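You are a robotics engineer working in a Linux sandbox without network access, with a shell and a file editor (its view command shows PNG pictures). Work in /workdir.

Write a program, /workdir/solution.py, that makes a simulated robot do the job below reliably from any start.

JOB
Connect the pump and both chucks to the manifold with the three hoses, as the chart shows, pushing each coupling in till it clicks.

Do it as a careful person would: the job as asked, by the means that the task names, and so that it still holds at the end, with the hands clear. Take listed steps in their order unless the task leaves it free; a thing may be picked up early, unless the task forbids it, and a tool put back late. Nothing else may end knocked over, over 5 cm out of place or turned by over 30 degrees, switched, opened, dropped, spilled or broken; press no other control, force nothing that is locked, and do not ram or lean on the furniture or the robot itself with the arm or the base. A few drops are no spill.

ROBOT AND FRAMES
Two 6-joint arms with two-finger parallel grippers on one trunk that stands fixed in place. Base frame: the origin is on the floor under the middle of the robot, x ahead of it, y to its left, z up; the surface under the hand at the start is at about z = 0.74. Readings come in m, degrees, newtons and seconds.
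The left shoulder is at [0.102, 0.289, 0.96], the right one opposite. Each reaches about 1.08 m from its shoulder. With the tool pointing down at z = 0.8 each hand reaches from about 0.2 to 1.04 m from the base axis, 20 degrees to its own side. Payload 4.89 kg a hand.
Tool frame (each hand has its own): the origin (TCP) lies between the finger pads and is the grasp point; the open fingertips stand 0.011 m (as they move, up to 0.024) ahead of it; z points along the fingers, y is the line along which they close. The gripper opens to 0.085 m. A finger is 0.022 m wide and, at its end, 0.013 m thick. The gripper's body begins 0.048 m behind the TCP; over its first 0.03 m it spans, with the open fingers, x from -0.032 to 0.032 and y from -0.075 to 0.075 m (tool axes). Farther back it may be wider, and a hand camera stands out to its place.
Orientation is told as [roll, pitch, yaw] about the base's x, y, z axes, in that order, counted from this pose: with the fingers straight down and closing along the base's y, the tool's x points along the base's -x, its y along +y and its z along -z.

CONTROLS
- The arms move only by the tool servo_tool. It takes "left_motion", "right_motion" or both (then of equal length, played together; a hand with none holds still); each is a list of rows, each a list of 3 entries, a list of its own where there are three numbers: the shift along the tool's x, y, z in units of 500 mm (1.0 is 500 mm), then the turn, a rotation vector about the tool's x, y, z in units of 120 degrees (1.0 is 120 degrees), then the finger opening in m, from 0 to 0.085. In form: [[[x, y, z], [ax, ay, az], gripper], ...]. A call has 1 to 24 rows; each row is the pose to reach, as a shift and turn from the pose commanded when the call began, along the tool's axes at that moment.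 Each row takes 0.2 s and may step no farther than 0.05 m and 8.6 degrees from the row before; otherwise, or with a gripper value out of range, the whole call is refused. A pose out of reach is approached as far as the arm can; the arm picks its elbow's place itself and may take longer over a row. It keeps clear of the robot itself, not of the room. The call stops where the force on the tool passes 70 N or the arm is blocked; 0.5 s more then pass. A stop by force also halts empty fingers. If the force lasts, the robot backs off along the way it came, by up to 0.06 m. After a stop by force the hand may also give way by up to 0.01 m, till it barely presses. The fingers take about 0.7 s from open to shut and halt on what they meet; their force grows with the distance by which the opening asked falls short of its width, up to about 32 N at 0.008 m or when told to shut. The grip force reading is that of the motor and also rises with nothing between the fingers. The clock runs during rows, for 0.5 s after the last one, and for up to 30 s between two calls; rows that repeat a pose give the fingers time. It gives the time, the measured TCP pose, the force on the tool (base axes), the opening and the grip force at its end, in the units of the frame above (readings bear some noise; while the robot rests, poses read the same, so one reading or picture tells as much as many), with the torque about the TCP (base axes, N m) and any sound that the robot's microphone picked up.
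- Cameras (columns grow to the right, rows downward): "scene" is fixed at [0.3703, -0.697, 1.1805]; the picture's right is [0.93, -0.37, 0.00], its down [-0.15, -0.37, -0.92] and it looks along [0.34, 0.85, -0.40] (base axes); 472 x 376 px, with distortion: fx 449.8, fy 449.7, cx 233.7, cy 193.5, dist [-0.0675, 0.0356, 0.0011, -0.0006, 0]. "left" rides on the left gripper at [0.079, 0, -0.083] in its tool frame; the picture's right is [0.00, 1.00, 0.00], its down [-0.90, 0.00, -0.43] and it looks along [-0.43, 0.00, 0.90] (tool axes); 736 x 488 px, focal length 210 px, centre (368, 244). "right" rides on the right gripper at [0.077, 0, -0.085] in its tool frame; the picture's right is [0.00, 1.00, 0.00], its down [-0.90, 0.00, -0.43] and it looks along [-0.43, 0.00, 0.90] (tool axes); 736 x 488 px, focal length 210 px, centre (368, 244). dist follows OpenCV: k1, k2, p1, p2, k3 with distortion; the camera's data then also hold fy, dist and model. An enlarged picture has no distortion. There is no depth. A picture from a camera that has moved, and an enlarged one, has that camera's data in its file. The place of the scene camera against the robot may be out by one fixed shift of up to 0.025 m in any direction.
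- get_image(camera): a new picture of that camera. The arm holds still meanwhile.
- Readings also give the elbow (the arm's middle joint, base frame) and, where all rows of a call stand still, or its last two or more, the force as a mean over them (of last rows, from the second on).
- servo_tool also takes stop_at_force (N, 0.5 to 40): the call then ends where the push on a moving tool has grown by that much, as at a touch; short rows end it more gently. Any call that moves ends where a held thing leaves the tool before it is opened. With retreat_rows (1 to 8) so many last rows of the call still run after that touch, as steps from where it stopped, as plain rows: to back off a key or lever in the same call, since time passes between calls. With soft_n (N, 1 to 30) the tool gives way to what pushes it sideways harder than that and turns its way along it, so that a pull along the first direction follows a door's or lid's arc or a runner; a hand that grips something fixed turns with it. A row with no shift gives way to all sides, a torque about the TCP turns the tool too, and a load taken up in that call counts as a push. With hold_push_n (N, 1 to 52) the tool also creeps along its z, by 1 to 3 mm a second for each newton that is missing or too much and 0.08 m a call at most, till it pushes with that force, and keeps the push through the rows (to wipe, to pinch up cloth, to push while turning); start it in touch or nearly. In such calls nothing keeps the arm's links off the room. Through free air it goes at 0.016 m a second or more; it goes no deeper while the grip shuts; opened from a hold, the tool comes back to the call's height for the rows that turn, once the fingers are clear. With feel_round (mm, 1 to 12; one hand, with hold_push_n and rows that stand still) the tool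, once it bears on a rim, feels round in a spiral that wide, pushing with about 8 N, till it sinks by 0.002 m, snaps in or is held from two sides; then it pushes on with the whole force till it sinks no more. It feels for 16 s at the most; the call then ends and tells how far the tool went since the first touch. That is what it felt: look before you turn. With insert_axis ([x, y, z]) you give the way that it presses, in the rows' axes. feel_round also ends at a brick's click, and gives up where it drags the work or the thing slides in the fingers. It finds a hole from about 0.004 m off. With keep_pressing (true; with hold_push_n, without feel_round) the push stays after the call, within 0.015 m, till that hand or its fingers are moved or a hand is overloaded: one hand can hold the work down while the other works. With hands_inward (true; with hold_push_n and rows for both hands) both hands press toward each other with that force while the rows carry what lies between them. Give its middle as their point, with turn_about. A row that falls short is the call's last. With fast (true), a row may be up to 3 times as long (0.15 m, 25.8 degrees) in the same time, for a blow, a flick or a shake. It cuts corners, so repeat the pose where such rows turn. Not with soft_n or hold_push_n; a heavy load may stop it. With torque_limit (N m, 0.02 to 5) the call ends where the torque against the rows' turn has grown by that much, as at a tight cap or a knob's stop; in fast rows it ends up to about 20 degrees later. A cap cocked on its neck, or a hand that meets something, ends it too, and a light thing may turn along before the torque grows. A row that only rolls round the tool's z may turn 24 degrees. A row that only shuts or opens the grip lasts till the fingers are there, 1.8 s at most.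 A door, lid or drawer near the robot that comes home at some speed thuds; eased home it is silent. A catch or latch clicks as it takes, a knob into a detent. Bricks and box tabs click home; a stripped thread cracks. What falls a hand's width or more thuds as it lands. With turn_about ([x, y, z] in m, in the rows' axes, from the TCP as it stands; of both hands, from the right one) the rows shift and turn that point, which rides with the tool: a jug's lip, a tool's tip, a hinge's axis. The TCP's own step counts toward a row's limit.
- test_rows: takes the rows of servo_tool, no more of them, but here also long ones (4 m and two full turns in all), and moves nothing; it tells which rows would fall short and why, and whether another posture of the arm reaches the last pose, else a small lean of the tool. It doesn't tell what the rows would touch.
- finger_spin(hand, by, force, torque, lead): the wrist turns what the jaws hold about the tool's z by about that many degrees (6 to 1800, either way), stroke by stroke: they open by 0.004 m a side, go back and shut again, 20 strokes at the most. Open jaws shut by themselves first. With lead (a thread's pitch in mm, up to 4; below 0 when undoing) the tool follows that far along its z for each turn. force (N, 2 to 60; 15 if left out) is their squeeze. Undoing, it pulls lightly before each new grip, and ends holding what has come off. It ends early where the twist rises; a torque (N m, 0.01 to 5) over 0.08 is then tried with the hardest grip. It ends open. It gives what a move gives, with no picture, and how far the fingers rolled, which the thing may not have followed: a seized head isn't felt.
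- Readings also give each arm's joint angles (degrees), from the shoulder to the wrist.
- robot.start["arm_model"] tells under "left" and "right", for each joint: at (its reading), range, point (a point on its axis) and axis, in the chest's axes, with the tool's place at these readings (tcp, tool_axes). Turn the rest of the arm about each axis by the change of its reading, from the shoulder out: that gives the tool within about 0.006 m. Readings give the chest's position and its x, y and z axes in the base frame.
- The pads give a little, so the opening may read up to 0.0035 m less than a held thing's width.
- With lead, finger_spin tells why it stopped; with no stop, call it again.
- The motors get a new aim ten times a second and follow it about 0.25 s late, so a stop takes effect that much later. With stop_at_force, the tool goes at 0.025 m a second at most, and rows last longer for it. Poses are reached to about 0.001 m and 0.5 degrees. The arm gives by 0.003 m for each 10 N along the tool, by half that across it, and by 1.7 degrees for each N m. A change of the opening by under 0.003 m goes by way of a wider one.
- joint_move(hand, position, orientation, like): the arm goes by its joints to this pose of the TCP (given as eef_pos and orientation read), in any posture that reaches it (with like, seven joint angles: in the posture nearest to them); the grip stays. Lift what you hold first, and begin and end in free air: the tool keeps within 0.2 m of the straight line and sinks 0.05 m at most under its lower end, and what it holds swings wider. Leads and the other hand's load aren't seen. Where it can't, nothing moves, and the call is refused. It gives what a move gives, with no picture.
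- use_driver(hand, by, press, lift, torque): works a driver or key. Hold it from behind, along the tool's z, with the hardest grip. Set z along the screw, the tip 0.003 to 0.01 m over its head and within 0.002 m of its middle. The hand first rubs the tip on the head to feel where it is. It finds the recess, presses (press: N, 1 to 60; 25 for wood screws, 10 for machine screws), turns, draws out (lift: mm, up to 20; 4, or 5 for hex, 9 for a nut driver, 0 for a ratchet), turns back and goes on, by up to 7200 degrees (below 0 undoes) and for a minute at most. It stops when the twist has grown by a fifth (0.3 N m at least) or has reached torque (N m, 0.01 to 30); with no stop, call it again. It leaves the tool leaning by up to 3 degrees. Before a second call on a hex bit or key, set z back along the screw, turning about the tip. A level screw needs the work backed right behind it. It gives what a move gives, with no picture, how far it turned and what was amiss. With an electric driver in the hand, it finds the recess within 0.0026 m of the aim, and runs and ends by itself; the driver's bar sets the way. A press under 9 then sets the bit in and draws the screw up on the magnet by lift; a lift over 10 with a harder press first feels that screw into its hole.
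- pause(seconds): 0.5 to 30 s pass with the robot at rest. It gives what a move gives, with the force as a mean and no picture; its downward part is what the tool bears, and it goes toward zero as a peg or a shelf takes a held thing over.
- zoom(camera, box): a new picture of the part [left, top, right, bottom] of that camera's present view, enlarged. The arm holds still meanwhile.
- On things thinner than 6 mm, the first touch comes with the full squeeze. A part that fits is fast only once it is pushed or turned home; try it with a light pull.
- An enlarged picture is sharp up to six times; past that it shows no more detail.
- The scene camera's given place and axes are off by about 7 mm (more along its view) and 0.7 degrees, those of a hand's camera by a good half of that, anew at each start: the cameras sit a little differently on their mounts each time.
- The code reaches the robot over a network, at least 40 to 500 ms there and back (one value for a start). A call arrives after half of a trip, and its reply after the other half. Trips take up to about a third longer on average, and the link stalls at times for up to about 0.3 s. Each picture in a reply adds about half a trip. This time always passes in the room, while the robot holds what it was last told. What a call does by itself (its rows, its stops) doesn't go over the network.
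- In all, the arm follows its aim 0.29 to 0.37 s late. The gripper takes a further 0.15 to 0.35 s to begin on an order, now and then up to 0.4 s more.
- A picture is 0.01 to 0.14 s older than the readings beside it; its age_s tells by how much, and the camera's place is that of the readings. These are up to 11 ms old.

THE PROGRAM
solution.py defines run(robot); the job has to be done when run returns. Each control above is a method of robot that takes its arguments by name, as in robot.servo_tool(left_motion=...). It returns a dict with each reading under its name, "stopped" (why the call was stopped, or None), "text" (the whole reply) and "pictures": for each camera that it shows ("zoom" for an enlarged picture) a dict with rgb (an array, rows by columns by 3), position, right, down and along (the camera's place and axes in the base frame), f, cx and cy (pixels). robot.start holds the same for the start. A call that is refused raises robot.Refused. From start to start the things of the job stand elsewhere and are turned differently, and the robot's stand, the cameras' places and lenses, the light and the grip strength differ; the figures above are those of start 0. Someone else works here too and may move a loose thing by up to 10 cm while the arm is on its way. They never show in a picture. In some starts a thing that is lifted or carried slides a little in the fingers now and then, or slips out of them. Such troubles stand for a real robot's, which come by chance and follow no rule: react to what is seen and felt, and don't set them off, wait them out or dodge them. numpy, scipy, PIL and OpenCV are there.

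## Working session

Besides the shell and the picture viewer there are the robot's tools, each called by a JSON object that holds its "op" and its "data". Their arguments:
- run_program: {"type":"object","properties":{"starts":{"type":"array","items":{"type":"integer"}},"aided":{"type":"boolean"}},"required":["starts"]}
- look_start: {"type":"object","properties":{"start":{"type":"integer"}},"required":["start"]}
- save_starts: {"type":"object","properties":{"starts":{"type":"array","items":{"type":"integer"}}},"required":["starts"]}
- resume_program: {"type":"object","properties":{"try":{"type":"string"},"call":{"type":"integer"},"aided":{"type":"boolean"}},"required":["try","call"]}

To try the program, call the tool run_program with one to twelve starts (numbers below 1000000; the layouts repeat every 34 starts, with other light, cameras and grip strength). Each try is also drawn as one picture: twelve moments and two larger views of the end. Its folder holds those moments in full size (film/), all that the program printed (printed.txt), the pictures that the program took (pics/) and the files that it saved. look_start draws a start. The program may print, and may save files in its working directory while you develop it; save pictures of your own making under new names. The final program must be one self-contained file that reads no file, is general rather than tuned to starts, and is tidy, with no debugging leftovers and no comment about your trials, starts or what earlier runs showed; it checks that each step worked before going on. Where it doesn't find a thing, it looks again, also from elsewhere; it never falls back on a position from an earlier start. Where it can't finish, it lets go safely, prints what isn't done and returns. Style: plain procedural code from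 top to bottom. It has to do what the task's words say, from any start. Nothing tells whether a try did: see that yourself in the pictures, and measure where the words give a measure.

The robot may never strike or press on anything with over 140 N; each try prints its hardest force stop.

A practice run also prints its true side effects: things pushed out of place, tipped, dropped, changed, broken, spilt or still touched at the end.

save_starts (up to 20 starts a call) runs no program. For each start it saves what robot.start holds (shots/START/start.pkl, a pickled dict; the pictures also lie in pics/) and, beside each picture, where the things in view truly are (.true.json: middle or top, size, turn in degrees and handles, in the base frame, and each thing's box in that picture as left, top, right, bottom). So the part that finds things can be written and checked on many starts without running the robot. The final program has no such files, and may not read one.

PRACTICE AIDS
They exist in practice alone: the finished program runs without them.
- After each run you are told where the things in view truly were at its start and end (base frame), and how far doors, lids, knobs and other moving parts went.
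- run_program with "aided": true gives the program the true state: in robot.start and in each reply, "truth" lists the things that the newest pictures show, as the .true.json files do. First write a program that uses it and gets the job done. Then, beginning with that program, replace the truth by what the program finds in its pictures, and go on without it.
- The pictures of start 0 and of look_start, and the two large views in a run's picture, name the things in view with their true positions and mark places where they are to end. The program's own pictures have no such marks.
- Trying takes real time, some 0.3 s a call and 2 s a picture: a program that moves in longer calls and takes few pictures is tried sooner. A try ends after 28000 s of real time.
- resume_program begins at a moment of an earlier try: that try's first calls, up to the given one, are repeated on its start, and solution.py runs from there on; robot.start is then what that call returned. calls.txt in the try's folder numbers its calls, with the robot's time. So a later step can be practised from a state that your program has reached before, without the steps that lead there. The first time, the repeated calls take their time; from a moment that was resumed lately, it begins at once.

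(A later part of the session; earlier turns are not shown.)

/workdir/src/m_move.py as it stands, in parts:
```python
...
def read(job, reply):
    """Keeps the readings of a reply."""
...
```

```bash
cd /workdir && cat src/n_survey.py; cat fin6.py; cat odd2.py; ls runs | tail -40
```

```text
# ---------------------------------------------------------------- finding the ports

def park(job):
    """Takes both hands up and out to their own sides."""
    for arm in job.arms.values():
        rise(job, arm, 0.15)
    move_both(job, {hand: parked(job, arm) for hand, arm in job.arms.items()})


def see_rings(job, arm, pose):
    move(job, arm, pose, rest=1)
    return [(arm, ring) for ring in find_rings(look(job, arm, WIDE_BOX))]


def name_ports(ports):
    """Names the ports after the chart; False unless they are the six that it shows."""
    for port in ports:
        on_manifold = sum(np.linalg.norm(port.middle - other.middle) < 0.08 for other in ports) > 1
        port.name = CHART[port.colour][0 if on_manifold else 1]
        port.plug, port.clicked, port.latched, port.tries, port.misses = None, False, False, 0, 0
    return sorted(port.name for port in ports) == sorted(itertools.chain(*CHART.values()))


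def survey(job):
    """Looks at the ports from several sides with each hand; True once all six are known."""
    sightings = []
    park(job)
    for back, outward, swing in ((0.0, 0.0, 32.0), (0.06, 0.12, 24.0), (-0.06, -0.1, 38.0)):
        for arm in job.arms.values():
            stand = np.array([0.68 - back, 0.08 + (0.2 + outward) * arm.side, TABLE_Z + 0.21])
            first = see_rings(job, arm, (stand, tool_axes(0, 35)))
            sightings += first
            if first:
                outermost = max((ring.middle for _, ring in first), key=lambda middle: middle[1] * arm.side)
                target = outermost - 0.13 * arm.side * heading(90)
                for yaw, tilt, distance in ((0, 12, 0.24), (swing, 35, 0.25), (0, 52, 0.22), (-swing, 35, 0.25)):
                    sightings += see_rings(job, arm, pose_to_see(arm, target, yaw, tilt, distance))
            park(job)
        ports = adjust(job, sightings)
        say('ports', [(p.colour, p.middle) for p in ports], [a.mount for a in job.arms.values()])  #D
        if name_ports(ports):
            job.ports, job.row = ports, np.mean([port.middle for port in ports], 0)
            job.table = job.row[2] - PORT_HEIGHT
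            job.yaw = yaw_of(ports[0].middle - ports[-1].middle) - 90
            job.inward = heading(job.yaw)
            return True
    return False
import glob,numpy as np
from PIL import Image, ImageDraw
dirs=sorted(glob.glob('runs/024_start*'))
ports=[];rows=[]
for d in dirs:
    n=d.split('start')[1]
    calls=[l.split() for l in open(d+'/calls.txt')]
    kinds=[c[3] for c in calls]; t=[float(c[1]) for c in calls]
    zi=[i for i,k in enumerate(kinds) if k=='zoom']; pics=sorted(glob.glob(d+'/pics/*_zoom.png')); P=dict(zip(zi,pics))
    scans=[i for i in range(1,len(kinds)) if kinds[i]=='zoom' and kinds[i-1]=='zoom']
    print(n,len(scans)-1,'goes',' '.join('%dc/%dz'%(b-a-2,kinds[a+1:b-1].count('zoom')) for a,b in zip(scans,scans[1:])))
    for a,b in zip(scans,scans[1:]):
        seg=kinds[a+1:b-1]
        if seg.count('zoom')!=2 or len(seg)<17 or len(seg)>22:
            z=[i for i in range(a+1,b-1) if kinds[i]=='zoom']
            print('   t=%d'%t[a],' '.join('%s%.1f'%(kinds[i][0],t[i]-t[i-1]) for i in range(a+1,b-1)))
            rows.append(('%s t=%d'%(n,t[a]),[P[a-1],P[a],P[z[0]] if z else None,P[z[1]] if len(z)>1 else None,P[b-1],P[b]]))
    row=[]
    for p in pics[-6:]:
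        im=Image.open(p).convert('RGB'); w,h=im.size
        row.append(im.crop((w//2-h*0.4,h*0.1,w//2+h*0.4,h*0.9)).resize((150,150)))
    ports.append((n,row))
S=Image.new('RGB',(150*12+10,150*6))
for j,(n,row) in enumerate(ports):
    x0=(j//6)*(150*6+10)
    for i,im in enumerate(row): S.paste(im,(x0+150*i,150*(j%6)))
    ImageDraw.Draw(S).text((x0+3,150*(j%6)+3),n,fill=(255,0,255))
S.save('v/final_ports_2.png')
S=Image.new('RGB',(270*6,180*len(rows)))
for j,(n,row) in enumerate(rows):
    for i,p in enumerate(row):
        if p: S.paste(Image.open(p).convert('RGB').resize((270,180)),(270*i,180*j))
    ImageDraw.Draw(S).text((3,180*j+3),n,fill=(255,0,255))
S.save('v/final_extra2.png')
import sys,glob,re
for d in sorted(glob.glob(f'runs/{sys.argv[1]}_*'),key=lambda d:int(d.split('start')[1])):
    try: T=open(d+'/out.txt').read().split('\n')
    except FileNotFoundError: continue
    blocks=[[]]
    for l in T:
        if l.startswith('CONNECT'): blocks.append([])
        blocks[-1].append(l)
    print('==',d,len(blocks)-1,'goes', sum(l.startswith('ports') for l in T),'surveys',T[-2])
    for b in blocks:
        keys=[l.split()[0] for l in b if l.strip() and l.split()[0] not in ('seen','order','plug','ports','END')]
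        if keys not in ([],['CONNECT','hover','down','closed','carried','held','push','pull','seat'],['CONNECT','hover','down','closed','carried','held','push','pull','pull','seat']) or any('push' in l and 'snap' not in l for l in b):
            head=re.sub(r' +',' ',b[0]); m=re.search(r't=[\d.]+',head)
            extra=[re.search(r'\{.*\}',l).group(0) for l in b if l.startswith('  hover') and '{}' not in l]
            extra+=[l.split(')')[-1][:30] if 'STOP' in l else l.split()[-1] for l in b if '!!' in l]
            extra+=['push'+l.split()[1]+('snap' if 'snap' in l else '') for l in b if l.startswith(('  push','  feel'))]
            print('  ',head.split('[')[0][8:],m and m.group(0),' '.join(keys[1:]),extra)
024_start1034
024_start1037
024_start1039
024_start1051
025_start1027
025_start1029
026_start1027
026_start1029
026_start1056
026_start1058
026_start1060
026_start1061
026_start1063
026_start1072
026_start1095
026_start1097
026_start1131
026_start1165
027_start1061
027_start22
027_start24
028_start1061
028_start2040
028_start2043
028_start2047
028_start2049
028_start2051
028_start2052
028_start2055
028_start2056
028_start2058
028_start2066
028_start2081
029_start2047
029_start2049
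029_start2052
029_start2055
029_start2056
029_start2058
029_start2081
```

```bash
cd /workdir && grep -h -A1 'held' runs/026_start1061/out.txt | cut -c1-260; echo; python3 - <<'E'
import glob,re
for run in ('023','026','028','029'):
    vals=[]
    for d in sorted(glob.glob(f'runs/{run}_*/out.txt')):
        T=open(d).read().split('\n')
        port=None
        for i,l in enumerate(T):
            if l.startswith('CONNECT'): port=l.split()[1]
            if l.startswith('  held'):
                m=re.findall(r'array\(\[([^\]]*)\]\), ([\d.]+)',l)
                if not m: print(l); continue
                f=[(list(map(float,a.split(','))),float(s)) for a,s in m]
                b=f[1] if f[1][1]>f[0][1]+0.08 else f[0]
                vals.append((round(b[0][2],1),port,d.split('start')[1].split('/')[0], T[i+1].split()[0:2]))
    print(run,len(vals),[v for v in vals if abs(v[0])>2.5])
E
```

```text
  held [(([ 0.0001, -0.0002,  3.1004]), 0.82), (([ 0.001 , -0.0009,  4.4053]), 0.83)] tip 0.0013 
  push -0.0006 [-0.6  0.2 -0.3] True snap 0.0168
--
  held [(([0.0001, 0.0003, 1.343 ]), 0.65), (([ 0.0012, -0.0009,  1.7456]), 0.77)] tip -0.0000 
  push -0.0009 [ 0.6  0.6 -1.8] True snap 0.0172
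--
  held [(([-0.0001, -0.001 ,  4.2035]), 0.33), (([ 0.0013, -0.002 ,  6.7959]), 0.48)] tip 0.0013 
  push -0.0020 [-1.6  0.1 -0.4] True snap 0.0169
--
  held [(([-0.0002, -0.0005,  4.5515]), 0.46), (([ 0.0006, -0.0016,  4.8083]), 0.37)] tip 0.0017 
  push 0.0115 [-0.9  0.7 -0.4] True None 0.017
  feel 0.0015 [-8.3  -0.24  0.37] stopped in row 4 (left hand): it sank and bears again, or is held from two sides; the commanded pose is now the measured one None 0.017
  back 0.0248 [ 0.  -0.1 -0.4]
  held [(([-0.0001,  0.0002,  0.677 ]), 0.39), (([ 0.0002, -0.0003,  0.8753]), 0.42)] tip 0.0005 
  push 0.0113 [-1.8 -0.1 -0.7] True None 0.017
  feel 0.0017 [-8.44  0.3   0.37] stopped in row 4 (left hand): it sank and bears again, or is held from two sides; the commanded pose is now the measured one None 0.017
  back 0.0250 [-0.1  1.2  0.2]
  held [(([-0.0003,  0.0002,  0.4283]), 0.39), (([ 0.0004, -0.0002,  1.738 ]), 0.39)] tip 0.0004 
  push 0.0015 [-2.1 -1.6 -2.1] True None 0.017
--
  held [(([-0.0001,  0.0007, -0.8729]), 0.45), (([ 0.0007, -0.0001, -0.0822]), 0.43)] tip 0.0002 
  push -0.0010 [ 0.1 -0.1 -1. ] True snap 0.0167
--
  held [(([0.0003, 0.0011, 0.8069]), 0.77), (([0.0011, 0.0005, 1.0485]), 0.79)] tip 0.0015 
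  push -0.0005 [-0.6 -2.6 -0.2] True snap 0.0169
--
  held [(([ 0.0005, -0.0013, 16.4756]), 0.69), (([ 0.0009, -0.0015, 17.575 ]), 0.7)] tip 0.0067 
  LAY [ 0.8229 -0.1908  0.7486 -0.3     0.      0.    ]
--
  held [(([-0.    ,  0.0002,  0.5396]), 0.85), (([ 0.0011, -0.0007,  1.6021]), 0.85)] tip 0.0004 
  push -0.0005 [-2.   1.4  0.8] True snap 0.0166

  held [(([-0.0011,  0.0005,  0.0383]), 0.28), (([-0.0006,  0.    ,  0.0747]), 0.31)] tip 0.0005 
  held [(([-0.0005,  0.0004, -0.6661]), 0.5), (([ 0.0011, -0.0007,  0.4591]), 0.52)] tip 0.0001 
  held [(([-0.0002,  0.0005,  0.665 ]), 0.78), (([ 0.0009, -0.0002,  1.2089]), 0.78)] tip 0.0008 
  held [(([0.0005, 0.0001, 1.2913]), 0.77), (([ 0.0015, -0.0008,  1.9545]), 0.81)] tip 0.0007 
  held [(([-0.    ,  0.0008,  0.0679]), 0.76), (([ 0.0011, -0.0001,  0.838 ]), 0.82)] tip 0.0009 
  held [(([-0.0004,  0.0004,  1.137 ]), 0.73), (([ 0.0004, -0.0004,  1.6743]), 0.79)] tip 0.0010 
  held [(([ 0.0003, -0.0001,  0.3182]), 0.73), (([ 0.0015, -0.0012,  2.0615]), 0.79)] tip 0.0001 
  held [(([ 0.0004, -0.0001,  0.1537]), 0.81), (([ 0.0014, -0.0011,  0.9058]), 0.82)] tip -0.0001 
  held [(([ 0.0013, -0.0008,  0.9252]), 0.81), (([ 0.0017, -0.0014,  0.9517]), 0.83)] tip -0.0004 
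  held [(([ 0.0008, -0.0007,  0.4268]), 0.83), (([ 0.0012, -0.0011,  0.6813]), 0.83)] tip -0.0005 
  held [(([-0.0014,  0.0013, -0.3578]), 0.37), (([ 0.0014, -0.0009, -0.1699]), 0.44)] tip 0.0011 
  held [(([ 0.0009, -0.0005, -0.5299]), 0.48), (([ 0.0012, -0.0008, -0.0739]), 0.49)] tip -0.0007 
  held [(([ 0.001 , -0.0007,  0.7917]), 0.74), (([ 0.0017, -0.0012,  2.7332]), 0.75)] tip -0.0003 
  held [(([0.0004, 0.    , 0.3223]), 0.8), (([ 0.0019, -0.0012,  1.5257]), 0.83)] tip 0.0002 
  held [(([-0.0002, -0.0007,  0.675 ]), 0.46), (([ 0.0009, -0.0016,  1.655 ]), 0.49)] tip -0.0004 
  held [(([ 0.0011, -0.0008,  4.0712]), 0.34), (([ 0.0016, -0.0018,  3.4592]), 0.4)] tip 0.0012 
  held [(([ 0.    , -0.0002,  0.4332]), 0.77), (([ 0.0015, -0.0017,  1.4491]), 0.84)] tip 0.0000 
  held [(([-0.0002, -0.0003,  0.3056]), 0.83), (([ 0.0008, -0.0011,  1.1426]), 0.83)] tip -0.0001 
  held [(([0.0002, 0.0011, 0.7552]), 0.7), (([0.0014, 0.    , 1.5435]), 0.79)] tip 0.0008 
  held [(([ 0.0011, -0.0038, 20.6282]), 0.76), (([ 0.0017, -0.0043, 21.5544]), 0.78)] tip 0.0061 
  held [(([ 0.0004, -0.0001,  1.271 ]), 0.77), (([ 0.0014, -0.001 ,  2.7796]), 0.78)] tip 0.0005 
  held [(([-0.0004, -0.0002, -0.6024]), 0.44), (([ 0.0017, -0.002 ,  1.6978]), 0.51)] tip -0.0005 
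  held [(([0.0004, 0.0005, 0.6729]), 0.45), (([ 0.0013, -0.0002,  1.235 ]), 0.46)] tip 0.0008 
  held [(([0.0005, 0.0005, 0.7833]), 0.81), (([0.0006, 0.0002, 0.7067]), 0.82)] tip 0.0008 
  held [(([0.0002, 0.0002, 0.3623]), 0.84), (([ 0.0009, -0.0005,  1.1498]), 0.85)] tip 0.0003 
  held [(([0.0002, 0.0001, 1.8165]), 0.79), (([ 0.0015, -0.0008,  2.3708]), 0.8)] tip 0.0010 
  held [(([ 0.0012, -0.0018,  0.9419]), 0.83), (([ 0.0018, -0.0023,  1.8647]), 0.83)] tip -0.0014 
  held [(([-0.0011,  0.0011, -0.4383]), 0.29), (([ 0.001 , -0.0016, -0.0938]), 0.39)] tip -0.0016 
  held [(([-0.0008,  0.0002, -4.3629]), 0.41), (([ 0.0002, -0.0008, -3.0521]), 0.46)] tip -0.0020 
  held [(([ 0.0008, -0.0019,  2.197 ]), 0.85), (([ 0.0011, -0.0021,  2.9384]), 0.84)] tip -0.0009 
  held [(([ 0.0009, -0.0002,  1.5   ]), 0.77), (([ 0.0018, -0.0012,  2.1937]), 0.83)] tip 0.0005 
  held [(([ 0.0012, -0.001 ,  1.5598]), 0.8), (([ 0.0017, -0.0015,  2.3234]), 0.81)] tip -0.0002 
  held [(([ 0.0007, -0.0018, -0.5164]), 0.43), (([ 0.0017, -0.0027,  0.5328]), 0.46)] tip -0.0021 
  held [(([0.0006, 0.    , 1.5918]), 0.75), (([ 0.0022, -0.0014,  2.97  ]), 0.79)] tip 0.0008 
  held [(([ 0.001 , -0.0009,  2.0682]), 0.73), (([ 0.0012, -0.001 ,  1.3706]), 0.76)] tip 0.0001 
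  held [(([ 0.0003, -0.0008,  0.5943]), 0.48), (([ 0.0017, -0.0019,  1.6807]), 0.47)] tip -0.0005 
  held [(([-0.0005,  0.0003, -0.5413]), 0.8), (([ 0.001 , -0.001 ,  1.5006]), 0.82)] tip -0.0000 
  held [(([-0.0007,  0.0006,  0.9849]), 0.33), (([ 0.0009, -0.0013, -0.1295]), 0.41)] tip 0.0011 
  held [(([-0.0012,  0.0003, -1.2462]), 0.49), (([ 0.0007, -0.0012,  0.3081]), 0.55)] tip -0.0003 
  held [(([ 0.0006, -0.0004,  1.4998]), 0.74), (([ 0.0014, -0.0011,  2.1365]), 0.76)] tip 0.0003 
  held [(([0.0005, 0.0006, 1.3791]), 0.75), (([ 0.0017, -0.0004,  1.8714]), 0.78)] tip 0.0013 
  held [(([0.0008, 0.0002, 0.5915]), 0.72), (([ 0.0014, -0.0005,  1.2131]), 0.79)] tip 0.0005 
  held [(([ 0.0009, -0.0001,  1.6916]), 0.84), (([0.0007, 0.    , 1.5951]), 0.84)] tip 0.0007 
  held [(([ 0.0007, -0.0008,  2.0408]), 0.76), (([ 0.0014, -0.0014,  2.5895]), 0.75)] tip 0.0001 
  held [(([ 0.0001, -0.0002, -2.458 ]), 0.51), (([ 0.0014, -0.0016, -1.8188]), 0.55)] tip -0.0014 
  held [(([ 0.0005, -0.0002,  1.0569]), 0.76), (([ 0.0014, -0.001 ,  1.5374]), 0.79)] tip 0.0004 
  held [(([-0.0002, -0.0004, -0.2235]), 0.47), (([ 0.0007, -0.001 ,  0.611 ]), 0.51)] tip -0.0005 
  held [(([ 0.0003, -0.0002,  0.5943]), 0.79), (([ 0.0011, -0.0011,  1.291 ]), 0.81)] tip 0.0001 
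  held [(([ 0.0003, -0.    ,  0.343 ]), 0.8), (([ 0.0015, -0.0011,  0.8718]), 0.81)] tip 0.0002 
  held [(([ 0.0002, -0.0013,  0.3007]), 0.49), (([ 0.0018, -0.0028,  1.5438]), 0.52)] tip -0.0011 
  held [(([-0.0001,  0.0003,  0.4517]), 0.41), (([ 0.0015, -0.0012,  1.9302]), 0.44)] tip 0.0005 
  held [(([ 0.0001, -0.0001, -0.0595]), 0.75), (([ 0.0014, -0.0013,  0.6144]), 0.8)] tip -0.0001 
  held [(([0.0003, 0.0001, 0.0219]), 0.79), (([ 0.0015, -0.001 ,  0.6926]), 0.84)] tip 0.0001 
  held [(([ 0.0011, -0.0009,  0.6071]), 0.84), (([ 0.0015, -0.0012,  0.7999]), 0.84)] tip -0.0006 
  held [(([ 0.0006, -0.0006,  0.8757]), 0.8), (([ 0.0017, -0.0018,  1.2534]), 0.84)] tip -0.0002 
  held [(([-0.0001,  0.0014,  0.0963]), 0.72), (([ 0.002 , -0.0006,  2.0041]), 0.79)] tip 0.0014 
  held [(([0.0002, 0.0004, 0.3139]), 0.77), (([ 0.0017, -0.0007,  1.8918]), 0.79)] tip 0.0006 
  held [(([-0.0008,  0.0002, -0.3294]), 0.4), (([ 0.0015, -0.0018,  0.5727]), 0.44)] tip 0.0001 
  held [(([-0.0009,  0.0008, -1.0851]), 0.42), (([ 0.0014, -0.0016,  0.5917]), 0.49)] tip 0.0003 
  held [(([-0.0003,  0.0007, -0.348 ]), 0.79), (([ 0.0009, -0.0007,  0.5069]), 0.84)] tip 0.0005 
  held [(([-0.0004,  0.0001,  0.9215]), 0.82), (([ 0.0002, -0.0006,  1.5043]), 0.84)] tip 0.0005 
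  held [(([ 0.0008, -0.0005,  1.0002]), 0.78), (([ 0.0018, -0.0016,  1.5445]), 0.81)] tip 0.0000 
  held [(([ 0.0004, -0.0016,  0.3492]), 0.49), (([ 0.0002, -0.0012,  0.857 ]), 0.48)] tip -0.0014 
  held [(([ 0.0002, -0.0006, -0.2309]), 0.46), (([ 0.0013, -0.0016,  0.52  ]), 0.5)] tip -0.0007 
  held [(([-0.0001, -0.0005,  0.1605]), 0.85), (([ 0.0007, -0.0012,  1.433 ]), 0.83)] tip -0.0005 
  held [(([ 0.0011, -0.0012,  1.6553]), 0.79), (([ 0.0018, -0.0018,  1.3817]), 0.79)] tip -0.0004 
  held [(([-0.0002, -0.0003, -0.0238]), 0.83), (([ 0.0013, -0.0017,  1.5913]), 0.84)] tip -0.0003 
  held [(([ 0.0003, -0.0002,  0.6759]), 0.73), (([ 0.0017, -0.0014,  1.9365]), 0.76)] tip 0.0002 
  held [(([ 0.0008, -0.0007,  1.1392]), 0.76), (([ 0.0018, -0.0014,  3.1337]), 0.75)] tip -0.0001 
  held [(([-0.0004,  0.    , -0.9057]), 0.47), (([ 0.0011, -0.0013,  0.4328]), 0.5)] tip -0.0004 
  held [(([-0.0002, -0.0005, -1.269 ]), 0.4), (([ 0.0017, -0.0021,  0.9273]), 0.47)] tip -0.0011 
  held [(([ 0.0004, -0.0003,  0.3578]), 0.82), (([ 0.0012, -0.0008,  2.3278]), 0.75)] tip -0.0002 
  held [(([-0.0001, -0.0007,  0.9497]), 0.85), (([ 0.0004, -0.0012,  1.5701]), 0.85)] tip -0.0003 
023 0 []
  held [(([0.0001, 0.0008, 0.3996]), 0.8), (([ 0.0013, -0.0001,  1.4877]), 0.81)] tip 0.0010 
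  held [(([-0.0001,  0.0012, -0.4224]), 0.6), (([ 0.0012, -0.0003,  0.2877]), 0.74)] tip -0.0001 
  held [(([-0.0001, -0.0002,  1.7328]), 0.37), (([ 0.0007, -0.0011,  2.6104]), 0.47)] tip 0.0002 
  held [(([-0.0004, -0.0004,  0.6196]), 0.42), (([ 0.0008, -0.0016,  1.1398]), 0.48)] tip -0.0001 
  held [(([ 0.0002,  0.0004, -0.0756]), 0.82), (([ 0.0011, -0.0002,  0.9594]), 0.81)] tip 0.0004 
  held [(([-0.0002,  0.0003, -0.0717]), 0.76), (([ 0.0009, -0.0008,  0.5959]), 0.82)] tip 0.0002 
  held [(([-0.0001, -0.0001,  0.422 ]), 0.76), (([ 0.0012, -0.0011,  1.249 ]), 0.77)] tip 0.0001 
  held [(([-0.    , -0.0005,  3.6084]), 0.76), (([ 0.001 , -0.0013,  4.4254]), 0.77)] tip 0.0013 
  held [(([ 0.    , -0.0001,  0.3585]), 0.44), (([ 0.0011, -0.001 ,  1.1646]), 0.44)] tip 0.0000 
  held [(([-0.0002,  0.0005, -2.9579]), 0.45), (([ 0.001 , -0.0007, -2.7929]), 0.48)] tip -0.0009 
  held [(([-0.0003,  0.0003, -0.256 ]), 0.75), (([ 0.0009, -0.0008,  1.4372]), 0.79)] tip 0.0002 
  held [(([ 0.0002, -0.0045, 15.8909]), 0.69), (([ 0.0009, -0.0048, 18.5356]), 0.64)] tip 0.0031 
  held [(([0.0003, 0.0003, 0.8088]), 0.77), (([ 0.0008, -0.0001,  1.2819]), 0.77)] tip 0.0007 
  held [(([-0.    , -0.0003, -0.4085]), 0.5), (([ 0.0008, -0.0011,  0.2687]), 0.51)] tip -0.0005 
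  held [(([ 0.0003, -0.001 ,  0.5229]), 0.48), (([ 0.0008, -0.0014,  1.3393]), 0.47)] tip -0.0007 
  held [(([0.0001, 0.0001, 0.1937]), 0.72), (([ 0.0009, -0.0006,  1.6697]), 0.71)] tip 0.0002 
  held [(([-0.    ,  0.0005,  0.5065]), 0.75), (([ 0.0011, -0.0004,  1.3204]), 0.76)] tip 0.0007 
  held [(([ 0.0001, -0.    , -0.1479]), 0.77), (([ 0.0011, -0.0008,  1.1955]), 0.77)] tip -0.0001 
  held [(([0.0003, 0.    , 0.9212]), 0.8), (([ 0.0008, -0.0005,  1.1973]), 0.84)] tip 0.0005 
  held [(([0.0002, 0.0003, 1.0953]), 0.75), (([ 0.0012, -0.0008,  1.3077]), 0.8)] tip 0.0009 
  held [(([ 0.0001, -0.0002, -0.7929]), 0.48), (([ 0.0009, -0.0009, -0.0493]), 0.5)] tip -0.0006 
  held [(([ 0.0002, -0.0006,  0.2908]), 0.49), (([ 0.0009, -0.0011,  0.9081]), 0.49)] tip -0.0004 
  held [(([0.0002, 0.0005, 0.4326]), 0.79), (([ 0.0011, -0.0004,  0.8159]), 0.81)] tip 0.0007 
  held [(([ 0.0003, -0.0004,  1.9271]), 0.77), (([ 0.0011, -0.0012,  1.9405]), 0.81)] tip 0.0006 
  held [(([-0.    , -0.001 ,  1.1077]), 0.84), (([ 0.0009, -0.0017,  2.2162]), 0.8)] tip -0.0004 
  held [(([ 0.    , -0.0001,  0.2435]), 0.71), (([ 0.0013, -0.0012,  1.4807]), 0.75)] tip 0.0000 
  held [(([ 0.0003, -0.0004, -0.3385]), 0.78), (([ 0.001 , -0.0009,  1.6555]), 0.79)] tip -0.0006 
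  held [(([ 0.    , -0.0009,  1.8193]), 0.44), (([ 0.0009, -0.0016,  2.9535]), 0.33)] tip -0.0001 
  held [(([ 0.0002, -0.0007, -1.1592]), 0.39), (([ 0.0004, -0.0007, -0.3507]), 0.43)] tip -0.0013 
  held [(([ 0.0004, -0.0001, -0.0066]), 0.81), (([ 0.0009, -0.0006,  0.7941]), 0.82)] tip -0.0001 
  held [(([-0.    , -0.0002,  3.5949]), 0.77), (([ 0.0012, -0.0011,  5.2203]), 0.8)] tip 0.0015 
  held [(([ 0.0001, -0.0002,  3.1004]), 0.82), (([ 0.001 , -0.0009,  4.4053]), 0.83)] tip 0.0013 
  held [(([0.0001, 0.0003, 1.343 ]), 0.65), (([ 0.0012, -0.0009,  1.7456]), 0.77)] tip -0.0000 
  held [(([-0.0001, -0.001 ,  4.2035]), 0.33), (([ 0.0013, -0.002 ,  6.7959]), 0.48)] tip 0.0013 
  held [(([-0.0002, -0.0005,  4.5515]), 0.46), (([ 0.0006, -0.0016,  4.8083]), 0.37)] tip 0.0017 
  held [(([-0.0001,  0.0002,  0.677 ]), 0.39), (([ 0.0002, -0.0003,  0.8753]), 0.42)] tip 0.0005 
  held [(([-0.0003,  0.0002,  0.4283]), 0.39), (([ 0.0004, -0.0002,  1.738 ]), 0.39)] tip 0.0004 
  held [(([-0.0001,  0.0007, -0.8729]), 0.45), (([ 0.0007, -0.0001, -0.0822]), 0.43)] tip 0.0002 
  held [(([0.0003, 0.0011, 0.8069]), 0.77), (([0.0011, 0.0005, 1.0485]), 0.79)] tip 0.0015 
  held [(([ 0.0005, -0.0013, 16.4756]), 0.69), (([ 0.0009, -0.0015, 17.575 ]), 0.7)] tip 0.0067 
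  held [(([-0.    ,  0.0002,  0.5396]), 0.85), (([ 0.0011, -0.0007,  1.6021]), 0.85)] tip 0.0004 
  held [(([0.0001, 0.0001, 0.4807]), 0.75), (([ 0.0009, -0.0008,  0.9058]), 0.79)] tip 0.0003 
  held [(([ 0.0005, -0.0003,  0.9022]), 0.75), (([ 0.001 , -0.0007,  0.8076]), 0.79)] tip 0.0002 
  held [(([ 0.0001, -0.0006, -0.4512]), 0.42), (([ 0.0012, -0.0014,  0.642 ]), 0.43)] tip -0.0008 
  held [(([-0.0002,  0.0003, -3.1021]), 0.47), (([ 0.0011, -0.0009, -2.4102]), 0.49)] tip -0.0012 
  held [(([ 0.0001, -0.0007,  0.058 ]), 0.8), (([ 0.0011, -0.0016,  0.8517]), 0.84)] tip -0.0007 
  held [(([ 0.    ,  0.0001, -0.1888]), 0.76), (([ 0.0009, -0.0005,  1.2366]), 0.75)] tip 0.0000 
  held [(([ 0.0002, -0.0005,  1.5297]), 0.81), (([ 0.0009, -0.0012,  2.3882]), 0.82)] tip 0.0003 
  held [(([ 0.0002, -0.0004,  1.4326]), 0.8), (([ 0.0008, -0.0009,  1.6234]), 0.82)] tip 0.0003 
  held [(([ 0.0001, -0.0004,  0.4265]), 0.37), (([ 0.0012, -0.0013,  1.0224]), 0.4)] tip -0.0002 
  held [(([ 0.0004, -0.0004, -0.5887]), 0.49), (([ 0.0007, -0.0004, -0.028 ]), 0.53)] tip -0.0007 
  held [(([ 0.0001, -0.    ,  0.6148]), 0.79), (([ 0.001 , -0.0007,  1.6496]), 0.77)] tip 0.0003 
  held [(([0.0002, 0.0002, 0.502 ]), 0.83), (([ 0.001 , -0.0005,  1.1167]), 0.83)] tip 0.0005 
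  held [(([ 0.0002,  0.0002, -0.2231]), 0.79), (([ 0.0009, -0.0004,  0.7327]), 0.81)] tip 0.0001 
  held [(([-0.0002,  0.0005,  0.2052]), 0.78), (([ 0.001 , -0.0006,  2.1067]), 0.81)] tip 0.0006 
  held [(([ 0.0001,  0.0001, -0.5967]), 0.45), (([ 0.0012, -0.0007,  0.3244]), 0.49)] tip -0.0002 
  held [(([-0.    , -0.0007, -0.0966]), 0.43), (([ 0.0002, -0.0008,  0.3776]), 0.4)] tip -0.0007 
  held [(([-0.0004,  0.0008,  0.4639]), 0.79), (([ 0.0009, -0.0003,  0.8877]), 0.84)] tip 0.0010 
  held [(([0.0001, 0.0005, 0.079 ]), 0.81), (([ 0.0011, -0.0004,  0.7129]), 0.84)] tip 0.0005 
  held [(([0.0003, 0.0005, 0.8748]), 0.71), (([ 0.0012, -0.0005,  0.8224]), 0.8)] tip -0.0001 
  held [(([ 0.0003, -0.0018, 16.9788]), 0.7), (([ 0.0009, -0.0023, 17.756 ]), 0.73)] tip 0.0064 
  held [(([-0.0001, -0.0004, -0.2524]), 0.4), (([ 0.0006, -0.001 ,  0.1948]), 0.43)] tip -0.0005 
< truncated lines 169-171 >
...,  2.018 ]), 0.77)] tip -0.0003 
  held [(([-0.0003,  0.0006, -0.0417]), 0.8), (([ 0.001 , -0.0007,  0.7259]), 0.84)] tip 0.0006 
  held [(([-0.    ,  0.0003,  0.5703]), 0.78), (([ 0.0009, -0.0004,  2.4119]), 0.77)] tip 0.0006 
  held [(([-0.    ,  0.0005,  1.6182]), 0.81), (([ 0.0012, -0.0005,  2.4045]), 0.84)] tip 0.0013 
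  held [(([-0.    ,  0.    , -0.3873]), 0.41), (([ 0.0008, -0.0006,  0.3158]), 0.4)] tip -0.0002 
  held [(([-0.    ,  0.0001, -2.8391]), 0.46), (([ 0.0008, -0.0006, -2.2752]), 0.47)] tip -0.0013 
  held [(([0.    , 0.0008, 1.057 ]), 0.74), (([ 0.0009, -0.0002,  1.1767]), 0.8)] tip 0.0013 
  held [(([0.0004, 0.0009, 0.9979]), 0.83), (([0.0009, 0.0003, 0.8436]), 0.86)] tip 0.0014 
  held [(([ 0.0002, -0.0004, -0.0342]), 0.76), (([ 0.0012, -0.0012,  1.103 ]), 0.79)] tip -0.0004 
  held [(([0.0002, 0.0007, 0.9713]), 0.81), (([ 0.0009, -0.0001,  1.5534]), 0.83)] tip 0.0011 
  held [(([ 0.    ,  0.0003, -0.3021]), 0.41), (([ 0.0008, -0.0004,  0.5552]), 0.41)] tip 0.0001 
  held [(([-0.0001, -0.0006, -3.1302]), 0.49), (([ 0.0009, -0.0013, -2.0445]), 0.52)] tip -0.0022 
  held [(([0.0002, 0.0001, 4.4185]), 0.77), (([ 0.001 , -0.0009,  4.7422]), 0.82)] tip 0.0022 
  held [(([-0.    ,  0.0006,  0.4322]), 0.83), (([ 0.0009, -0.0002,  1.3287]), 0.83)] tip 0.0008 
026 0 []
  held [(([-0.0002,  0.0005,  0.3276]), 0.75), (([ 0.0011, -0.0006,  1.1828]), 0.81)] tip 0.0007 
  held [(([0.0002, 0.0002, 0.9345]), 0.68), (([ 0.0011, -0.0005,  1.5871]), 0.71)] tip 0.0007 
  held [(([-0.0004,  0.0005,  0.6192]), 0.35), (([ 0.001 , -0.0005,  0.8284]), 0.3)] tip 0.0008 
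  held [(([ 0.    , -0.0003,  0.5804]), 0.2), (([ 0.0005, -0.0012, -0.3255]), 0.29)] tip -0.0013 
  held [(([-0.0001,  0.0005, -0.4022]), 0.78), (([ 0.0011, -0.0005,  0.7199]), 0.82)] tip 0.0003 
  held [(([-0.0001,  0.0001,  0.9474]), 0.84), (([ 0.0008, -0.0005,  1.7195]), 0.84)] tip 0.0006 
  held [(([0.0003, 0.    , 0.5529]), 0.7), (([ 0.001 , -0.0008,  0.4329]), 0.81)] tip -0.0005 
  held [(([ 0.0002, -0.0009,  0.1874]), 0.77), (([ 0.0011, -0.0017,  0.6785]), 0.81)] tip -0.0009 
  held [(([ 0.0002, -0.0009,  0.1585]), 0.45), (([ 0.0009, -0.0015,  0.7993]), 0.46)] tip -0.0008 
  held [(([ 0.0001, -0.0004, -1.37  ]), 0.42), (([ 0.0011, -0.0012, -0.5693]), 0.44)] tip -0.0011 
  held [(([0.0001, 0.0002, 0.032 ]), 0.74), (([ 0.001 , -0.0008,  0.3674]), 0.81)] tip 0.0002 
  held [(([ 0.0001, -0.0002, -0.3945]), 0.76), (([ 0.0011, -0.001 ,  0.2002]), 0.83)] tip -0.0004 
  held [(([ 0.0003, -0.0001, -0.2761]), 0.81), (([ 0.0011, -0.0007,  0.5509]), 0.84)] tip -0.0002 
  held [(([0.    , 0.0003, 0.8403]), 0.85), (([ 0.0007, -0.0002,  1.5283]), 0.85)] tip 0.0007 
  held [(([0.0002, 0.0007, 1.2137]), 0.78), (([0.0011, 0.0002, 1.6905]), 0.79)] tip 0.0013 
  held [(([ 0.0006, -0.0005,  1.5047]), 0.77), (([ 0.0011, -0.0012,  1.546 ]), 0.82)] tip 0.0002 
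  held [(([-0.0002,  0.0005,  0.4213]), 0.42), (([ 0.0009, -0.0005,  0.5384]), 0.42)] tip 0.0007 
  held [(([-0.    , -0.0009,  1.6494]), 0.35), (([ 0.0005, -0.0014,  3.1641]), 0.41)] tip -0.0001 
  held [(([0.0001, 0.0001, 0.5114]), 0.75), (([ 0.0012, -0.001 ,  1.4887]), 0.81)] tip 0.0004 
  held [(([ 0.0004, -0.0042, 12.8137]), 0.6), (([ 0.0014, -0.0051, 14.1415]), 0.68)] tip 0.0020 
  held [(([ 0.0001, -0.0006,  0.5545]), 0.76), (([ 0.0011, -0.0016,  1.8596]), 0.81)] tip -0.0003 
  held [(([-0.    , -0.0007, -0.4209]), 0.44), (([ 0.0007, -0.001 ,  0.9815]), 0.39)] tip -0.0009 
  held [(([ 0.    ,  0.0003, -0.2104]), 0.35), (([ 0.001 , -0.0006,  0.8699]), 0.38)] tip 0.0002 
  held [(([ 0.0002, -0.0011,  1.1708]), 0.82), (([ 0.0009, -0.0017,  1.9683]), 0.82)] tip -0.0005 
  held [(([ 0.0002, -0.    , -0.0057]), 0.86), (([ 0.0008, -0.0004,  1.2994]), 0.84)] tip -0.0000 
  held [(([0.0002, 0.0007, 0.2542]), 0.76), (([ 0.0014, -0.0003,  1.3229]), 0.8)] tip 0.0008 
  held [(([ 0.0003, -0.0028, 18.693 ]), 0.65), (([ 0.0011, -0.0036, 20.7725]), 0.7)] tip 0.0061 
  held [(([-0.0002,  0.0002, -0.4481]), 0.4), (([ 0.0013, -0.0009,  0.5269]), 0.44)] tip -0.0000 
  held [(([-0.    , -0.0009,  5.4809]), 0.46), (([ 0.0009, -0.0016,  6.427 ]), 0.47)] tip 0.0018 
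  held [(([-0.0002,  0.0001,  1.7006]), 0.74), (([ 0.001 , -0.0009,  2.6057]), 0.79)] tip 0.0010 
  held [(([0.0002, 0.0004, 0.5281]), 0.79), (([ 0.0012, -0.0005,  1.2164]), 0.82)] tip 0.0006 
  held [(([0.0002, 0.0002, 1.2305]), 0.79), (([ 0.0007, -0.0006,  1.0578]), 0.86)] tip 0.0008 
  held [(([ 0.0003, -0.0013, -0.8516]), 0.4), (([ 0.001 , -0.0019,  0.1209]), 0.4)] tip -0.0017 
  held [(([ 0.0002, -0.0009, -0.6995]), 0.41), (([ 0.0012, -0.0018,  0.3408]), 0.44)] tip -0.0012 
  held [(([ 0.0002, -0.0003,  0.9313]), 0.72), (([ 0.0011, -0.0011,  1.1705]), 0.77)] tip 0.0001 
  held [(([ 0.0001,  0.0001, -0.5213]), 0.83), (([ 0.0011, -0.0007,  0.143 ]), 0.86)] tip -0.0001 
  held [(([-0.    ,  0.    , -0.3528]), 0.77), (([ 0.0009, -0.0007,  0.8886]), 0.8)] tip -0.0002 
  held [(([ 0.0004, -0.    ,  0.3371]), 0.82), (([ 0.001 , -0.0007,  0.3968]), 0.85)] tip 0.0001 
  held [(([-0.0003,  0.0003, -0.251 ]), 0.47), (([ 0.0008, -0.0008,  0.2944]), 0.48)] tip 0.0002 
  held [(([ 0.    ,  0.0001, -0.5055]), 0.46), (([ 0.0007, -0.0005,  0.4968]), 0.47)] tip -0.0001 
  held [(([-0.0001,  0.0004, -0.7598]), 0.75), (([ 0.0013, -0.0007,  1.6533]), 0.76)] tip 0.0000 
  held [(([ 0.0005, -0.0055, 15.7941]), 0.66), (([ 0.0013, -0.0063, 15.6502]), 0.71)] tip 0.0021 
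  held [(([-0.0003,  0.0009,  1.1009]), 0.69), (([ 0.0009, -0.0004,  1.412 ]), 0.8)] tip 0.0003 
  held [(([ 0.0002, -0.0002,  0.2222]), 0.84), (([ 0.001 , -0.001 ,  1.5823]), 0.83)] tip -0.0001 
  held [(([ 0.0001,  0.0003, -0.4362]), 0.81), (([ 0.001 , -0.0006,  0.6315]), 0.85)] tip 0.0001 
  held [(([-0.0001, -0.0008, -0.0065]), 0.49), (([ 0.001 , -0.0017,  0.885 ]), 0.5)] tip -0.0008 
  held [(([-0.    , -0.0041, 11.49  ]), 0.45), (([ 0.0007, -0.0046, 12.2414]), 0.46)] tip 0.0015 
  held [(([-0.    , -0.    ,  2.5428]), 0.47), (([ 0.0008, -0.0008,  3.2995]), 0.48)] tip 0.0012 
  held [(([0.0002, 0.    , 0.7222]), 0.75), (([ 0.0012, -0.001 ,  1.0977]), 0.81)] tip 0.0004 
  held [(([0.0001, 0.0003, 1.6743]), 0.81), (([ 0.001 , -0.0005,  2.2256]), 0.82)] tip 0.0011 
  held [(([ 0.0001,  0.0003, -0.68  ]), 0.81), (([ 0.001 , -0.0003,  0.3256]), 0.84)] tip -0.0000 
  held [(([0.0001, 0.    , 0.4298]), 0.84), (([ 0.001 , -0.0008,  1.182 ]), 0.85)] tip 0.0002 
  held [(([ 0.    ,  0.0001, -0.1142]), 0.74), (([ 0.0009, -0.0005,  0.9479]), 0.79)] tip 0.0001 
  held [(([ 0.0002, -0.0004,  0.5045]), 0.67), (([ 0.001 , -0.0011,  1.3532]), 0.72)] tip -0.0001 
  held [(([ 0.0003, -0.0001, -0.6678]), 0.43), (([ 0.0009, -0.0005, -0.0786]), 0.43)] tip -0.0004 
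  held [(([-0.    , -0.0003, -0.2754]), 0.44), (([ 0.0008, -0.0012,  0.2746]), 0.46)] tip -0.0005 
  held [(([ 0.0003, -0.0001, -0.7825]), 0.78), (([ 0.001 , -0.0007,  0.1105]), 0.81)] tip -0.0005 
  held [(([-0.0001, -0.0032, 11.9478]), 0.66), (([ 0.0013, -0.0045, 14.0262]), 0.69)] tip 0.0025 
  held [(([ 0.0001, -0.0033, 17.2876]), 0.72), (([ 0.001 , -0.0037, 20.8673]), 0.69)] tip 0.0051 
  held [(([0.0001, 0.    , 2.5794]), 0.79), (([ 0.001 , -0.0009,  3.1753]), 0.84)] tip 0.0013 
  held [(([0.0002, 0.0003, 0.4465]), 0.76), (([ 0.001 , -0.0004,  1.1563]), 0.79)] tip 0.0005 
  held [(([ 0.0002, -0.0041, 19.5169]), 0.6), (([ 0.0011, -0.0049, 21.0028]), 0.63)] tip 0.0053 
  held [(([ 0.0002, -0.0002,  1.1272]), 0.74), (([ 0.0017, -0.0014,  2.9224]), 0.74)] tip 0.0003 
  held [(([-0.0003, -0.0004, -1.5375]), 0.31), (([ 0.0011, -0.0009,  0.6424]), 0.23)] tip -0.0012 
  held [(([-0.001 ,  0.0003,  0.583 ]), 0.27), (([ 0.0008, -0.0008,  1.666 ]), 0.31)] tip 0.0006 
  held [(([ 0.0003, -0.0005,  0.5865]), 0.83), (([ 0.001 , -0.0008,  1.1122]), 0.84)] tip -0.0002 
  held [(([ 0.0003, -0.0002,  0.0884]), 0.82), (([ 0.0011, -0.0009,  0.9649]), 0.84)] tip -0.0002 
  held [(([0.0001, 0.0001, 1.3192]), 0.7), (([ 0.0011, -0.0006,  1.3764]), 0.76)] tip 0.0007 
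  held [(([ 0.0005, -0.0008,  2.7955]), 0.76), (([ 0.0013, -0.0015,  4.2364]), 0.78)] tip 0.0006 
  held [(([ 0.0005, -0.0004, -0.3884]), 0.41), (([ 0.0003, -0.0002, -0.8121]), 0.39)] tip -0.0006 
  held [(([ 0.0001, -0.    , -3.8922]), 0.5), (([ 0.0008, -0.0008, -3.4151]), 0.48)] tip -0.0019 
  held [(([ 0.0006,  0.0001, -0.2785]), 0.76), (([ 0.0013, -0.0005,  0.252 ]), 0.79)] tip 0.0000 
  held [(([ 0.0001, -0.0004, -0.182 ]), 0.8), (([ 0.001 , -0.0011,  0.6472]), 0.82)] tip -0.0005 
  held [(([0.    , 0.0011, 0.9488]), 0.75), (([0.0009, 0.0001, 1.7502]), 0.81)] tip 0.0015 
  held [(([ 0.0002, -0.0001,  0.522 ]), 0.78), (([ 0.001 , -0.0009,  1.1892]), 0.8)] tip 0.0001 
  held [(([-0.    ,  0.0001,  4.038 ]), 0.42), (([ 0.0012, -0.0006,  4.5732]), 0.36)] tip 0.0021 
  held [(([ 0.0002,  0.    , -0.5075]), 0.37), (([ 0.0012, -0.0007,  0.7379]), 0.26)] tip -0.0002 
  held [(([-0.0001, -0.0021, 19.4321]), 0.73), (([ 0.0008, -0.0028, 21.3626]), 0.75)] tip 0.0072 
  held [(([ 0.0001, -0.0027, 20.0814]), 0.77), (([ 0.0009, -0.0034, 20.4682]), 0.76)] tip 0.0069 
  held [(([-0.0001,  0.0003, -0.0439]), 0.85), (([ 0.0007, -0.0004,  0.2067]), 0.85)] tip 0.0003 
  held [(([ 0.0002, -0.0008,  1.0313]), 0.8), (([ 0.001 , -0.0015,  1.9984]), 0.8)] tip -0.0003 
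028 0 []
  held [(([-0.    , -0.0006,  0.7016]), 0.82), (([ 0.0009, -0.0015,  2.3141]), 0.83)] tip -0.0002 TRUE[-0.6 -0.1 -0.5 -0.  -0.1  0. ]
  held [(([ 0.0003, -0.0004,  1.1013]), 0.77), (([ 0.0014, -0.0013,  2.3955]), 0.79)] tip 0.0001 TRUE[ 0.3  0.  -0.2  0.  -0.1  0. ]
  held [(([-0.    , -0.0006,  0.17  ]), 0.47), (([ 0.001 , -0.0017,  0.7922]), 0.48)] tip -0.0005 TRUE[-0.5 -0.2 -0.7  0.9 -0.3  0. ]
  held [(([-0.0001, -0.0008, -0.3729]), 0.41), (([ 0.0011, -0.0018,  0.582 ]), 0.43)] tip -0.0010 TRUE[-0.3  0.1  0.4 -0.1 -0.1  0. ]
  held [(([ 0.0001, -0.0012,  3.7702]), 0.83), (([ 0.0008, -0.002 ,  5.5717]), 0.78)] tip 0.0006 TRUE[-1.1 -0.2 -0.6  0.1  2.1  0. ]
  held [(([ 0.0001, -0.0001,  0.3906]), 0.82), (([ 0.0009, -0.0008,  1.0187]), 0.84)] tip 0.0001 TRUE[ 0.8  0.5  0.1 -0.1 -0.3  0. ]
  held [(([ 0.    ,  0.0007, -0.3579]), 0.8), (([ 0.0009, -0.0001,  0.3714]), 0.83)] tip 0.0005 TRUE[ 0.5 -0.5 -0.2  0.2  0.3  0. ]
  held [(([-0.0001,  0.0001,  1.1408]), 0.78), (([ 0.0006, -0.0005,  1.8126]), 0.8)] tip 0.0007 TRUE[-0.1  0.1  0.3 -0.1  0.3  0. ]
  held [(([ 0.0001,  0.0002, -0.5217]), 0.42), (([ 0.0007, -0.0004, -0.0238]), 0.44)] tip -0.0001 TRUE[ 0.4  0.5  0.3 -0.2 -0.2  0. ]
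  held [(([ 0.0001,  0.0005, -2.896 ]), 0.5), (([ 0.0008, -0.0002, -2.5507]), 0.46)] tip -0.0010 TRUE[-0.3 -0.3  0.5  0.  -3.   0. ]
  held [(([-0.0004,  0.0004,  0.7996]), 0.77), (([ 0.0011, -0.0009,  2.0707]), 0.81)] tip 0.0008 TRUE[ 0.4 -0.3 -0.5  0.6  0.2  0. ]
  held [(([0.    , 0.0002, 0.383 ]), 0.83), (([ 0.001 , -0.0007,  0.9765]), 0.82)] tip 0.0003 TRUE[ 0.2  0.5  0.6 -0.1 -0.2  0. ]
  held [(([-0.0001, -0.0003, -0.1793]), 0.49), (([ 0.0011, -0.0015,  0.1155]), 0.49)] tip -0.0004 TRUE[-0.6  0.3 -0.3 -0.1  0.1  0. ]
  held [(([ 0.0002, -0.0006,  0.2534]), 0.51), (([ 0.0006, -0.0009,  0.6254]), 0.46)] tip -0.0004 TRUE[-0.2  0.  -0.5  0.9 -0.2  0. ]
  held [(([0.0004, 0.0001, 0.1273]), 0.77), (([ 0.0012, -0.0009,  0.7015]), 0.82)] tip 0.0002 TRUE[ 0.4  0.1 -0.   0.3  0.2  0. ]
  held [(([-0.0001, -0.0009,  0.5888]), 0.79), (([ 0.0011, -0.002 ,  1.8057]), 0.81)] tip -0.0006 TRUE[-1.1 -0.6 -1.1  0.1  0.1  0. ]
  held [(([ 0.0001, -0.0005,  0.6035]), 0.84), (([ 0.0009, -0.0013,  1.3241]), 0.84)] tip -0.0002 TRUE[-0.6 -0.5 -0.4  0.5  0.1  0. ]
  held [(([ 0.    ,  0.0001, -0.111 ]), 0.83), (([ 0.0011, -0.0009,  0.8529]), 0.84)] tip 0.0000 TRUE[-0.6 -0.5 -0.8 -0.3 -0.2  0. ]
  held [(([-0.    , -0.0008, -0.3221]), 0.48), (([ 0.001 , -0.0016,  0.7585]), 0.52)] tip -0.0009 TRUE[ 0.2  0.7  0.1 -0.2  0.8  0. ]
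  held [(([ 0.0001, -0.0001, -0.5766]), 0.44), (([ 0.0009, -0.001 , -0.1626]), 0.47)] tip -0.0004 TRUE[ 0.8 -0.1 -0.1 -0.2  0.   0. ]
  held [(([ 0.0002, -0.    ,  0.9475]), 0.76), (([ 0.0012, -0.0009,  1.3406]), 0.79)] tip 0.0004 TRUE[ 0.6 -0.2  0.2  0.1  0.1  0. ]
  held [(([0.0001, 0.0006, 0.7941]), 0.8), (([ 0.0011, -0.0004,  1.9849]), 0.84)] tip 0.0009 TRUE[-0.4  0.3  0.2 -0.3 -0.4  0. ]
  held [(([ 0.0001, -0.0006,  4.6723]), 0.79), (([ 0.0009, -0.0013,  5.2697]), 0.81)] tip 0.0016 TRUE[ 0.4 -0.3 -0.8 -0.1  5.4  0. ]
  held [(([0.0002, 0.0001, 1.0689]), 0.85), (([ 0.0009, -0.0005,  1.6754]), 0.85)] tip 0.0007 TRUE[-0.8  0.5 -0.3  0.2 -0.2  0. ]
  held [(([ 0.0002, -0.0005,  0.1946]), 0.76), (([ 0.0009, -0.0009,  1.1262]), 0.79)] tip -0.0004 TRUE[ 0.8 -0.3  0.2 -0.7 -0.1  0. ]
  held [(([ 0.0001, -0.0004,  0.6954]), 0.78), (([ 0.0011, -0.0011,  1.9321]), 0.81)] tip -0.0000 TRUE[-0.1  0.1 -0.1 -0.2 -0.2  0. ]
  held [(([-0.    ,  0.0001, -0.741 ]), 0.45), (([ 0.001 , -0.0006,  0.2656]), 0.48)] tip -0.0003 TRUE[ 0.5 -0.2  0.7  0.1 -0.2  0. ]
  held [(([ 0.0003,  0.0004, -1.8882]), 0.33), (([ 0.0009, -0.0002, -1.7206]), 0.36)] tip -0.0005 TRUE[ 0.6 -0.   0.1 -0.2 -1.   0. ]
  held [(([ 0.0003,  0.    , -0.1323]), 0.8), (([ 0.0011, -0.0008,  0.1683]), 0.83)] tip -0.0001 TRUE[ 0.5  0.1 -0.2 -0.2 -0.1  0. ]
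  held [(([ 0.0001, -0.    ,  0.3422]), 0.78), (([ 0.0009, -0.0008,  0.9784]), 0.81)] tip 0.0002 TRUE[ 0.   0.1  0.4 -0.  -0.1  0. ]
  held [(([-0.0001,  0.0008,  0.0266]), 0.81), (([0.001 , 0.0001, 0.7192]), 0.85)] tip 0.0009 TRUE[ 0.6  0.3  0.6 -0.3  0.6  0. ]
  held [(([ 0.0003, -0.0002,  0.2831]), 0.74), (([ 0.0008, -0.0005,  0.725 ]), 0.77)] tip -0.0000 TRUE[ 1.6 -0.4  0.5  0.   0.3  0. ]
  held [(([-0.0001, -0.001 , -0.5029]), 0.32), (([-0.    , -0.001 , -0.2441]), 0.38)] tip -0.0012 TRUE[-1.   0.3  0.   0.3 -0.3  0. ]
  held [(([ 0.0002, -0.0008, -0.6291]), 0.46), (([ 0.0006, -0.0011, -0.6419]), 0.46)] tip -0.0011 TRUE[ 0.2 -0.7  0.   0.  -0.2  0. ]
  held [(([ 0.0002, -0.0001,  0.1443]), 0.79), (([ 0.0009, -0.0008,  0.5589]), 0.81)] tip 0.0000 TRUE[ 0.4  0.4  0.8  0.9 -0.1  0. ]
  held [(([ 0.0001, -0.0002, -0.3185]), 0.81), (([ 0.0007, -0.0007,  0.3357]), 0.84)] tip -0.0003 TRUE[ 0.6  0.3 -0.2  0.3 -0.1  0. ]
  held [(([0.0004, 0.0004, 1.304 ]), 0.82), (([ 0.0012, -0.0001,  2.081 ]), 0.82)] tip 0.0010 TRUE[-0.3  0.2  0.1 -0.1  0.3  0. ]
  held [(([ 0.    , -0.0002,  0.2735]), 0.76), (([ 0.0009, -0.0012,  2.106 ]), 0.79)] tip -0.0000 TRUE[ 0.6  0.  -0.1  0.  -0.2  0. ]
  held [(([ 0.0002,  0.0005, -0.0574]), 0.51), (([ 0.0009, -0.0002,  0.3006]), 0.53)] tip 0.0005 TRUE[ 0.1  0.2  0.6  0.2 -0.2  0. ]
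  held [(([-0.0003,  0.0001,  0.035 ]), 0.4), (([ 0.0011, -0.0013,  1.8058]), 0.42)] tip 0.0002 TRUE[-0.6  0.2  0.1 -0.1  0.1  0. ]
  held [(([0.0002, 0.0009, 0.4353]), 0.81), (([0.001 , 0.0003, 1.08  ]), 0.82)] tip 0.0011 TRUE[ 0.2 -0.2  0.6 -0.8  0.3  0. ]
  held [(([  0.    ,  -0.007 , -13.9245]), 0.54), (([ 0.0005, -0.0111, 22.443 ]), 0.63)] tip -0.0004 TRUE[-1.4  0.8 -9.3  1.1 16.3  0. ]
  held [(([ 0.0001, -0.0008,  0.679 ]), 0.84), (([ 0.0009, -0.0013,  1.2495]), 0.83)] tip -0.0004 TRUE[-0.5 -0.  -0.2 -0.9 -0.5  0. ]
029 0 []
```

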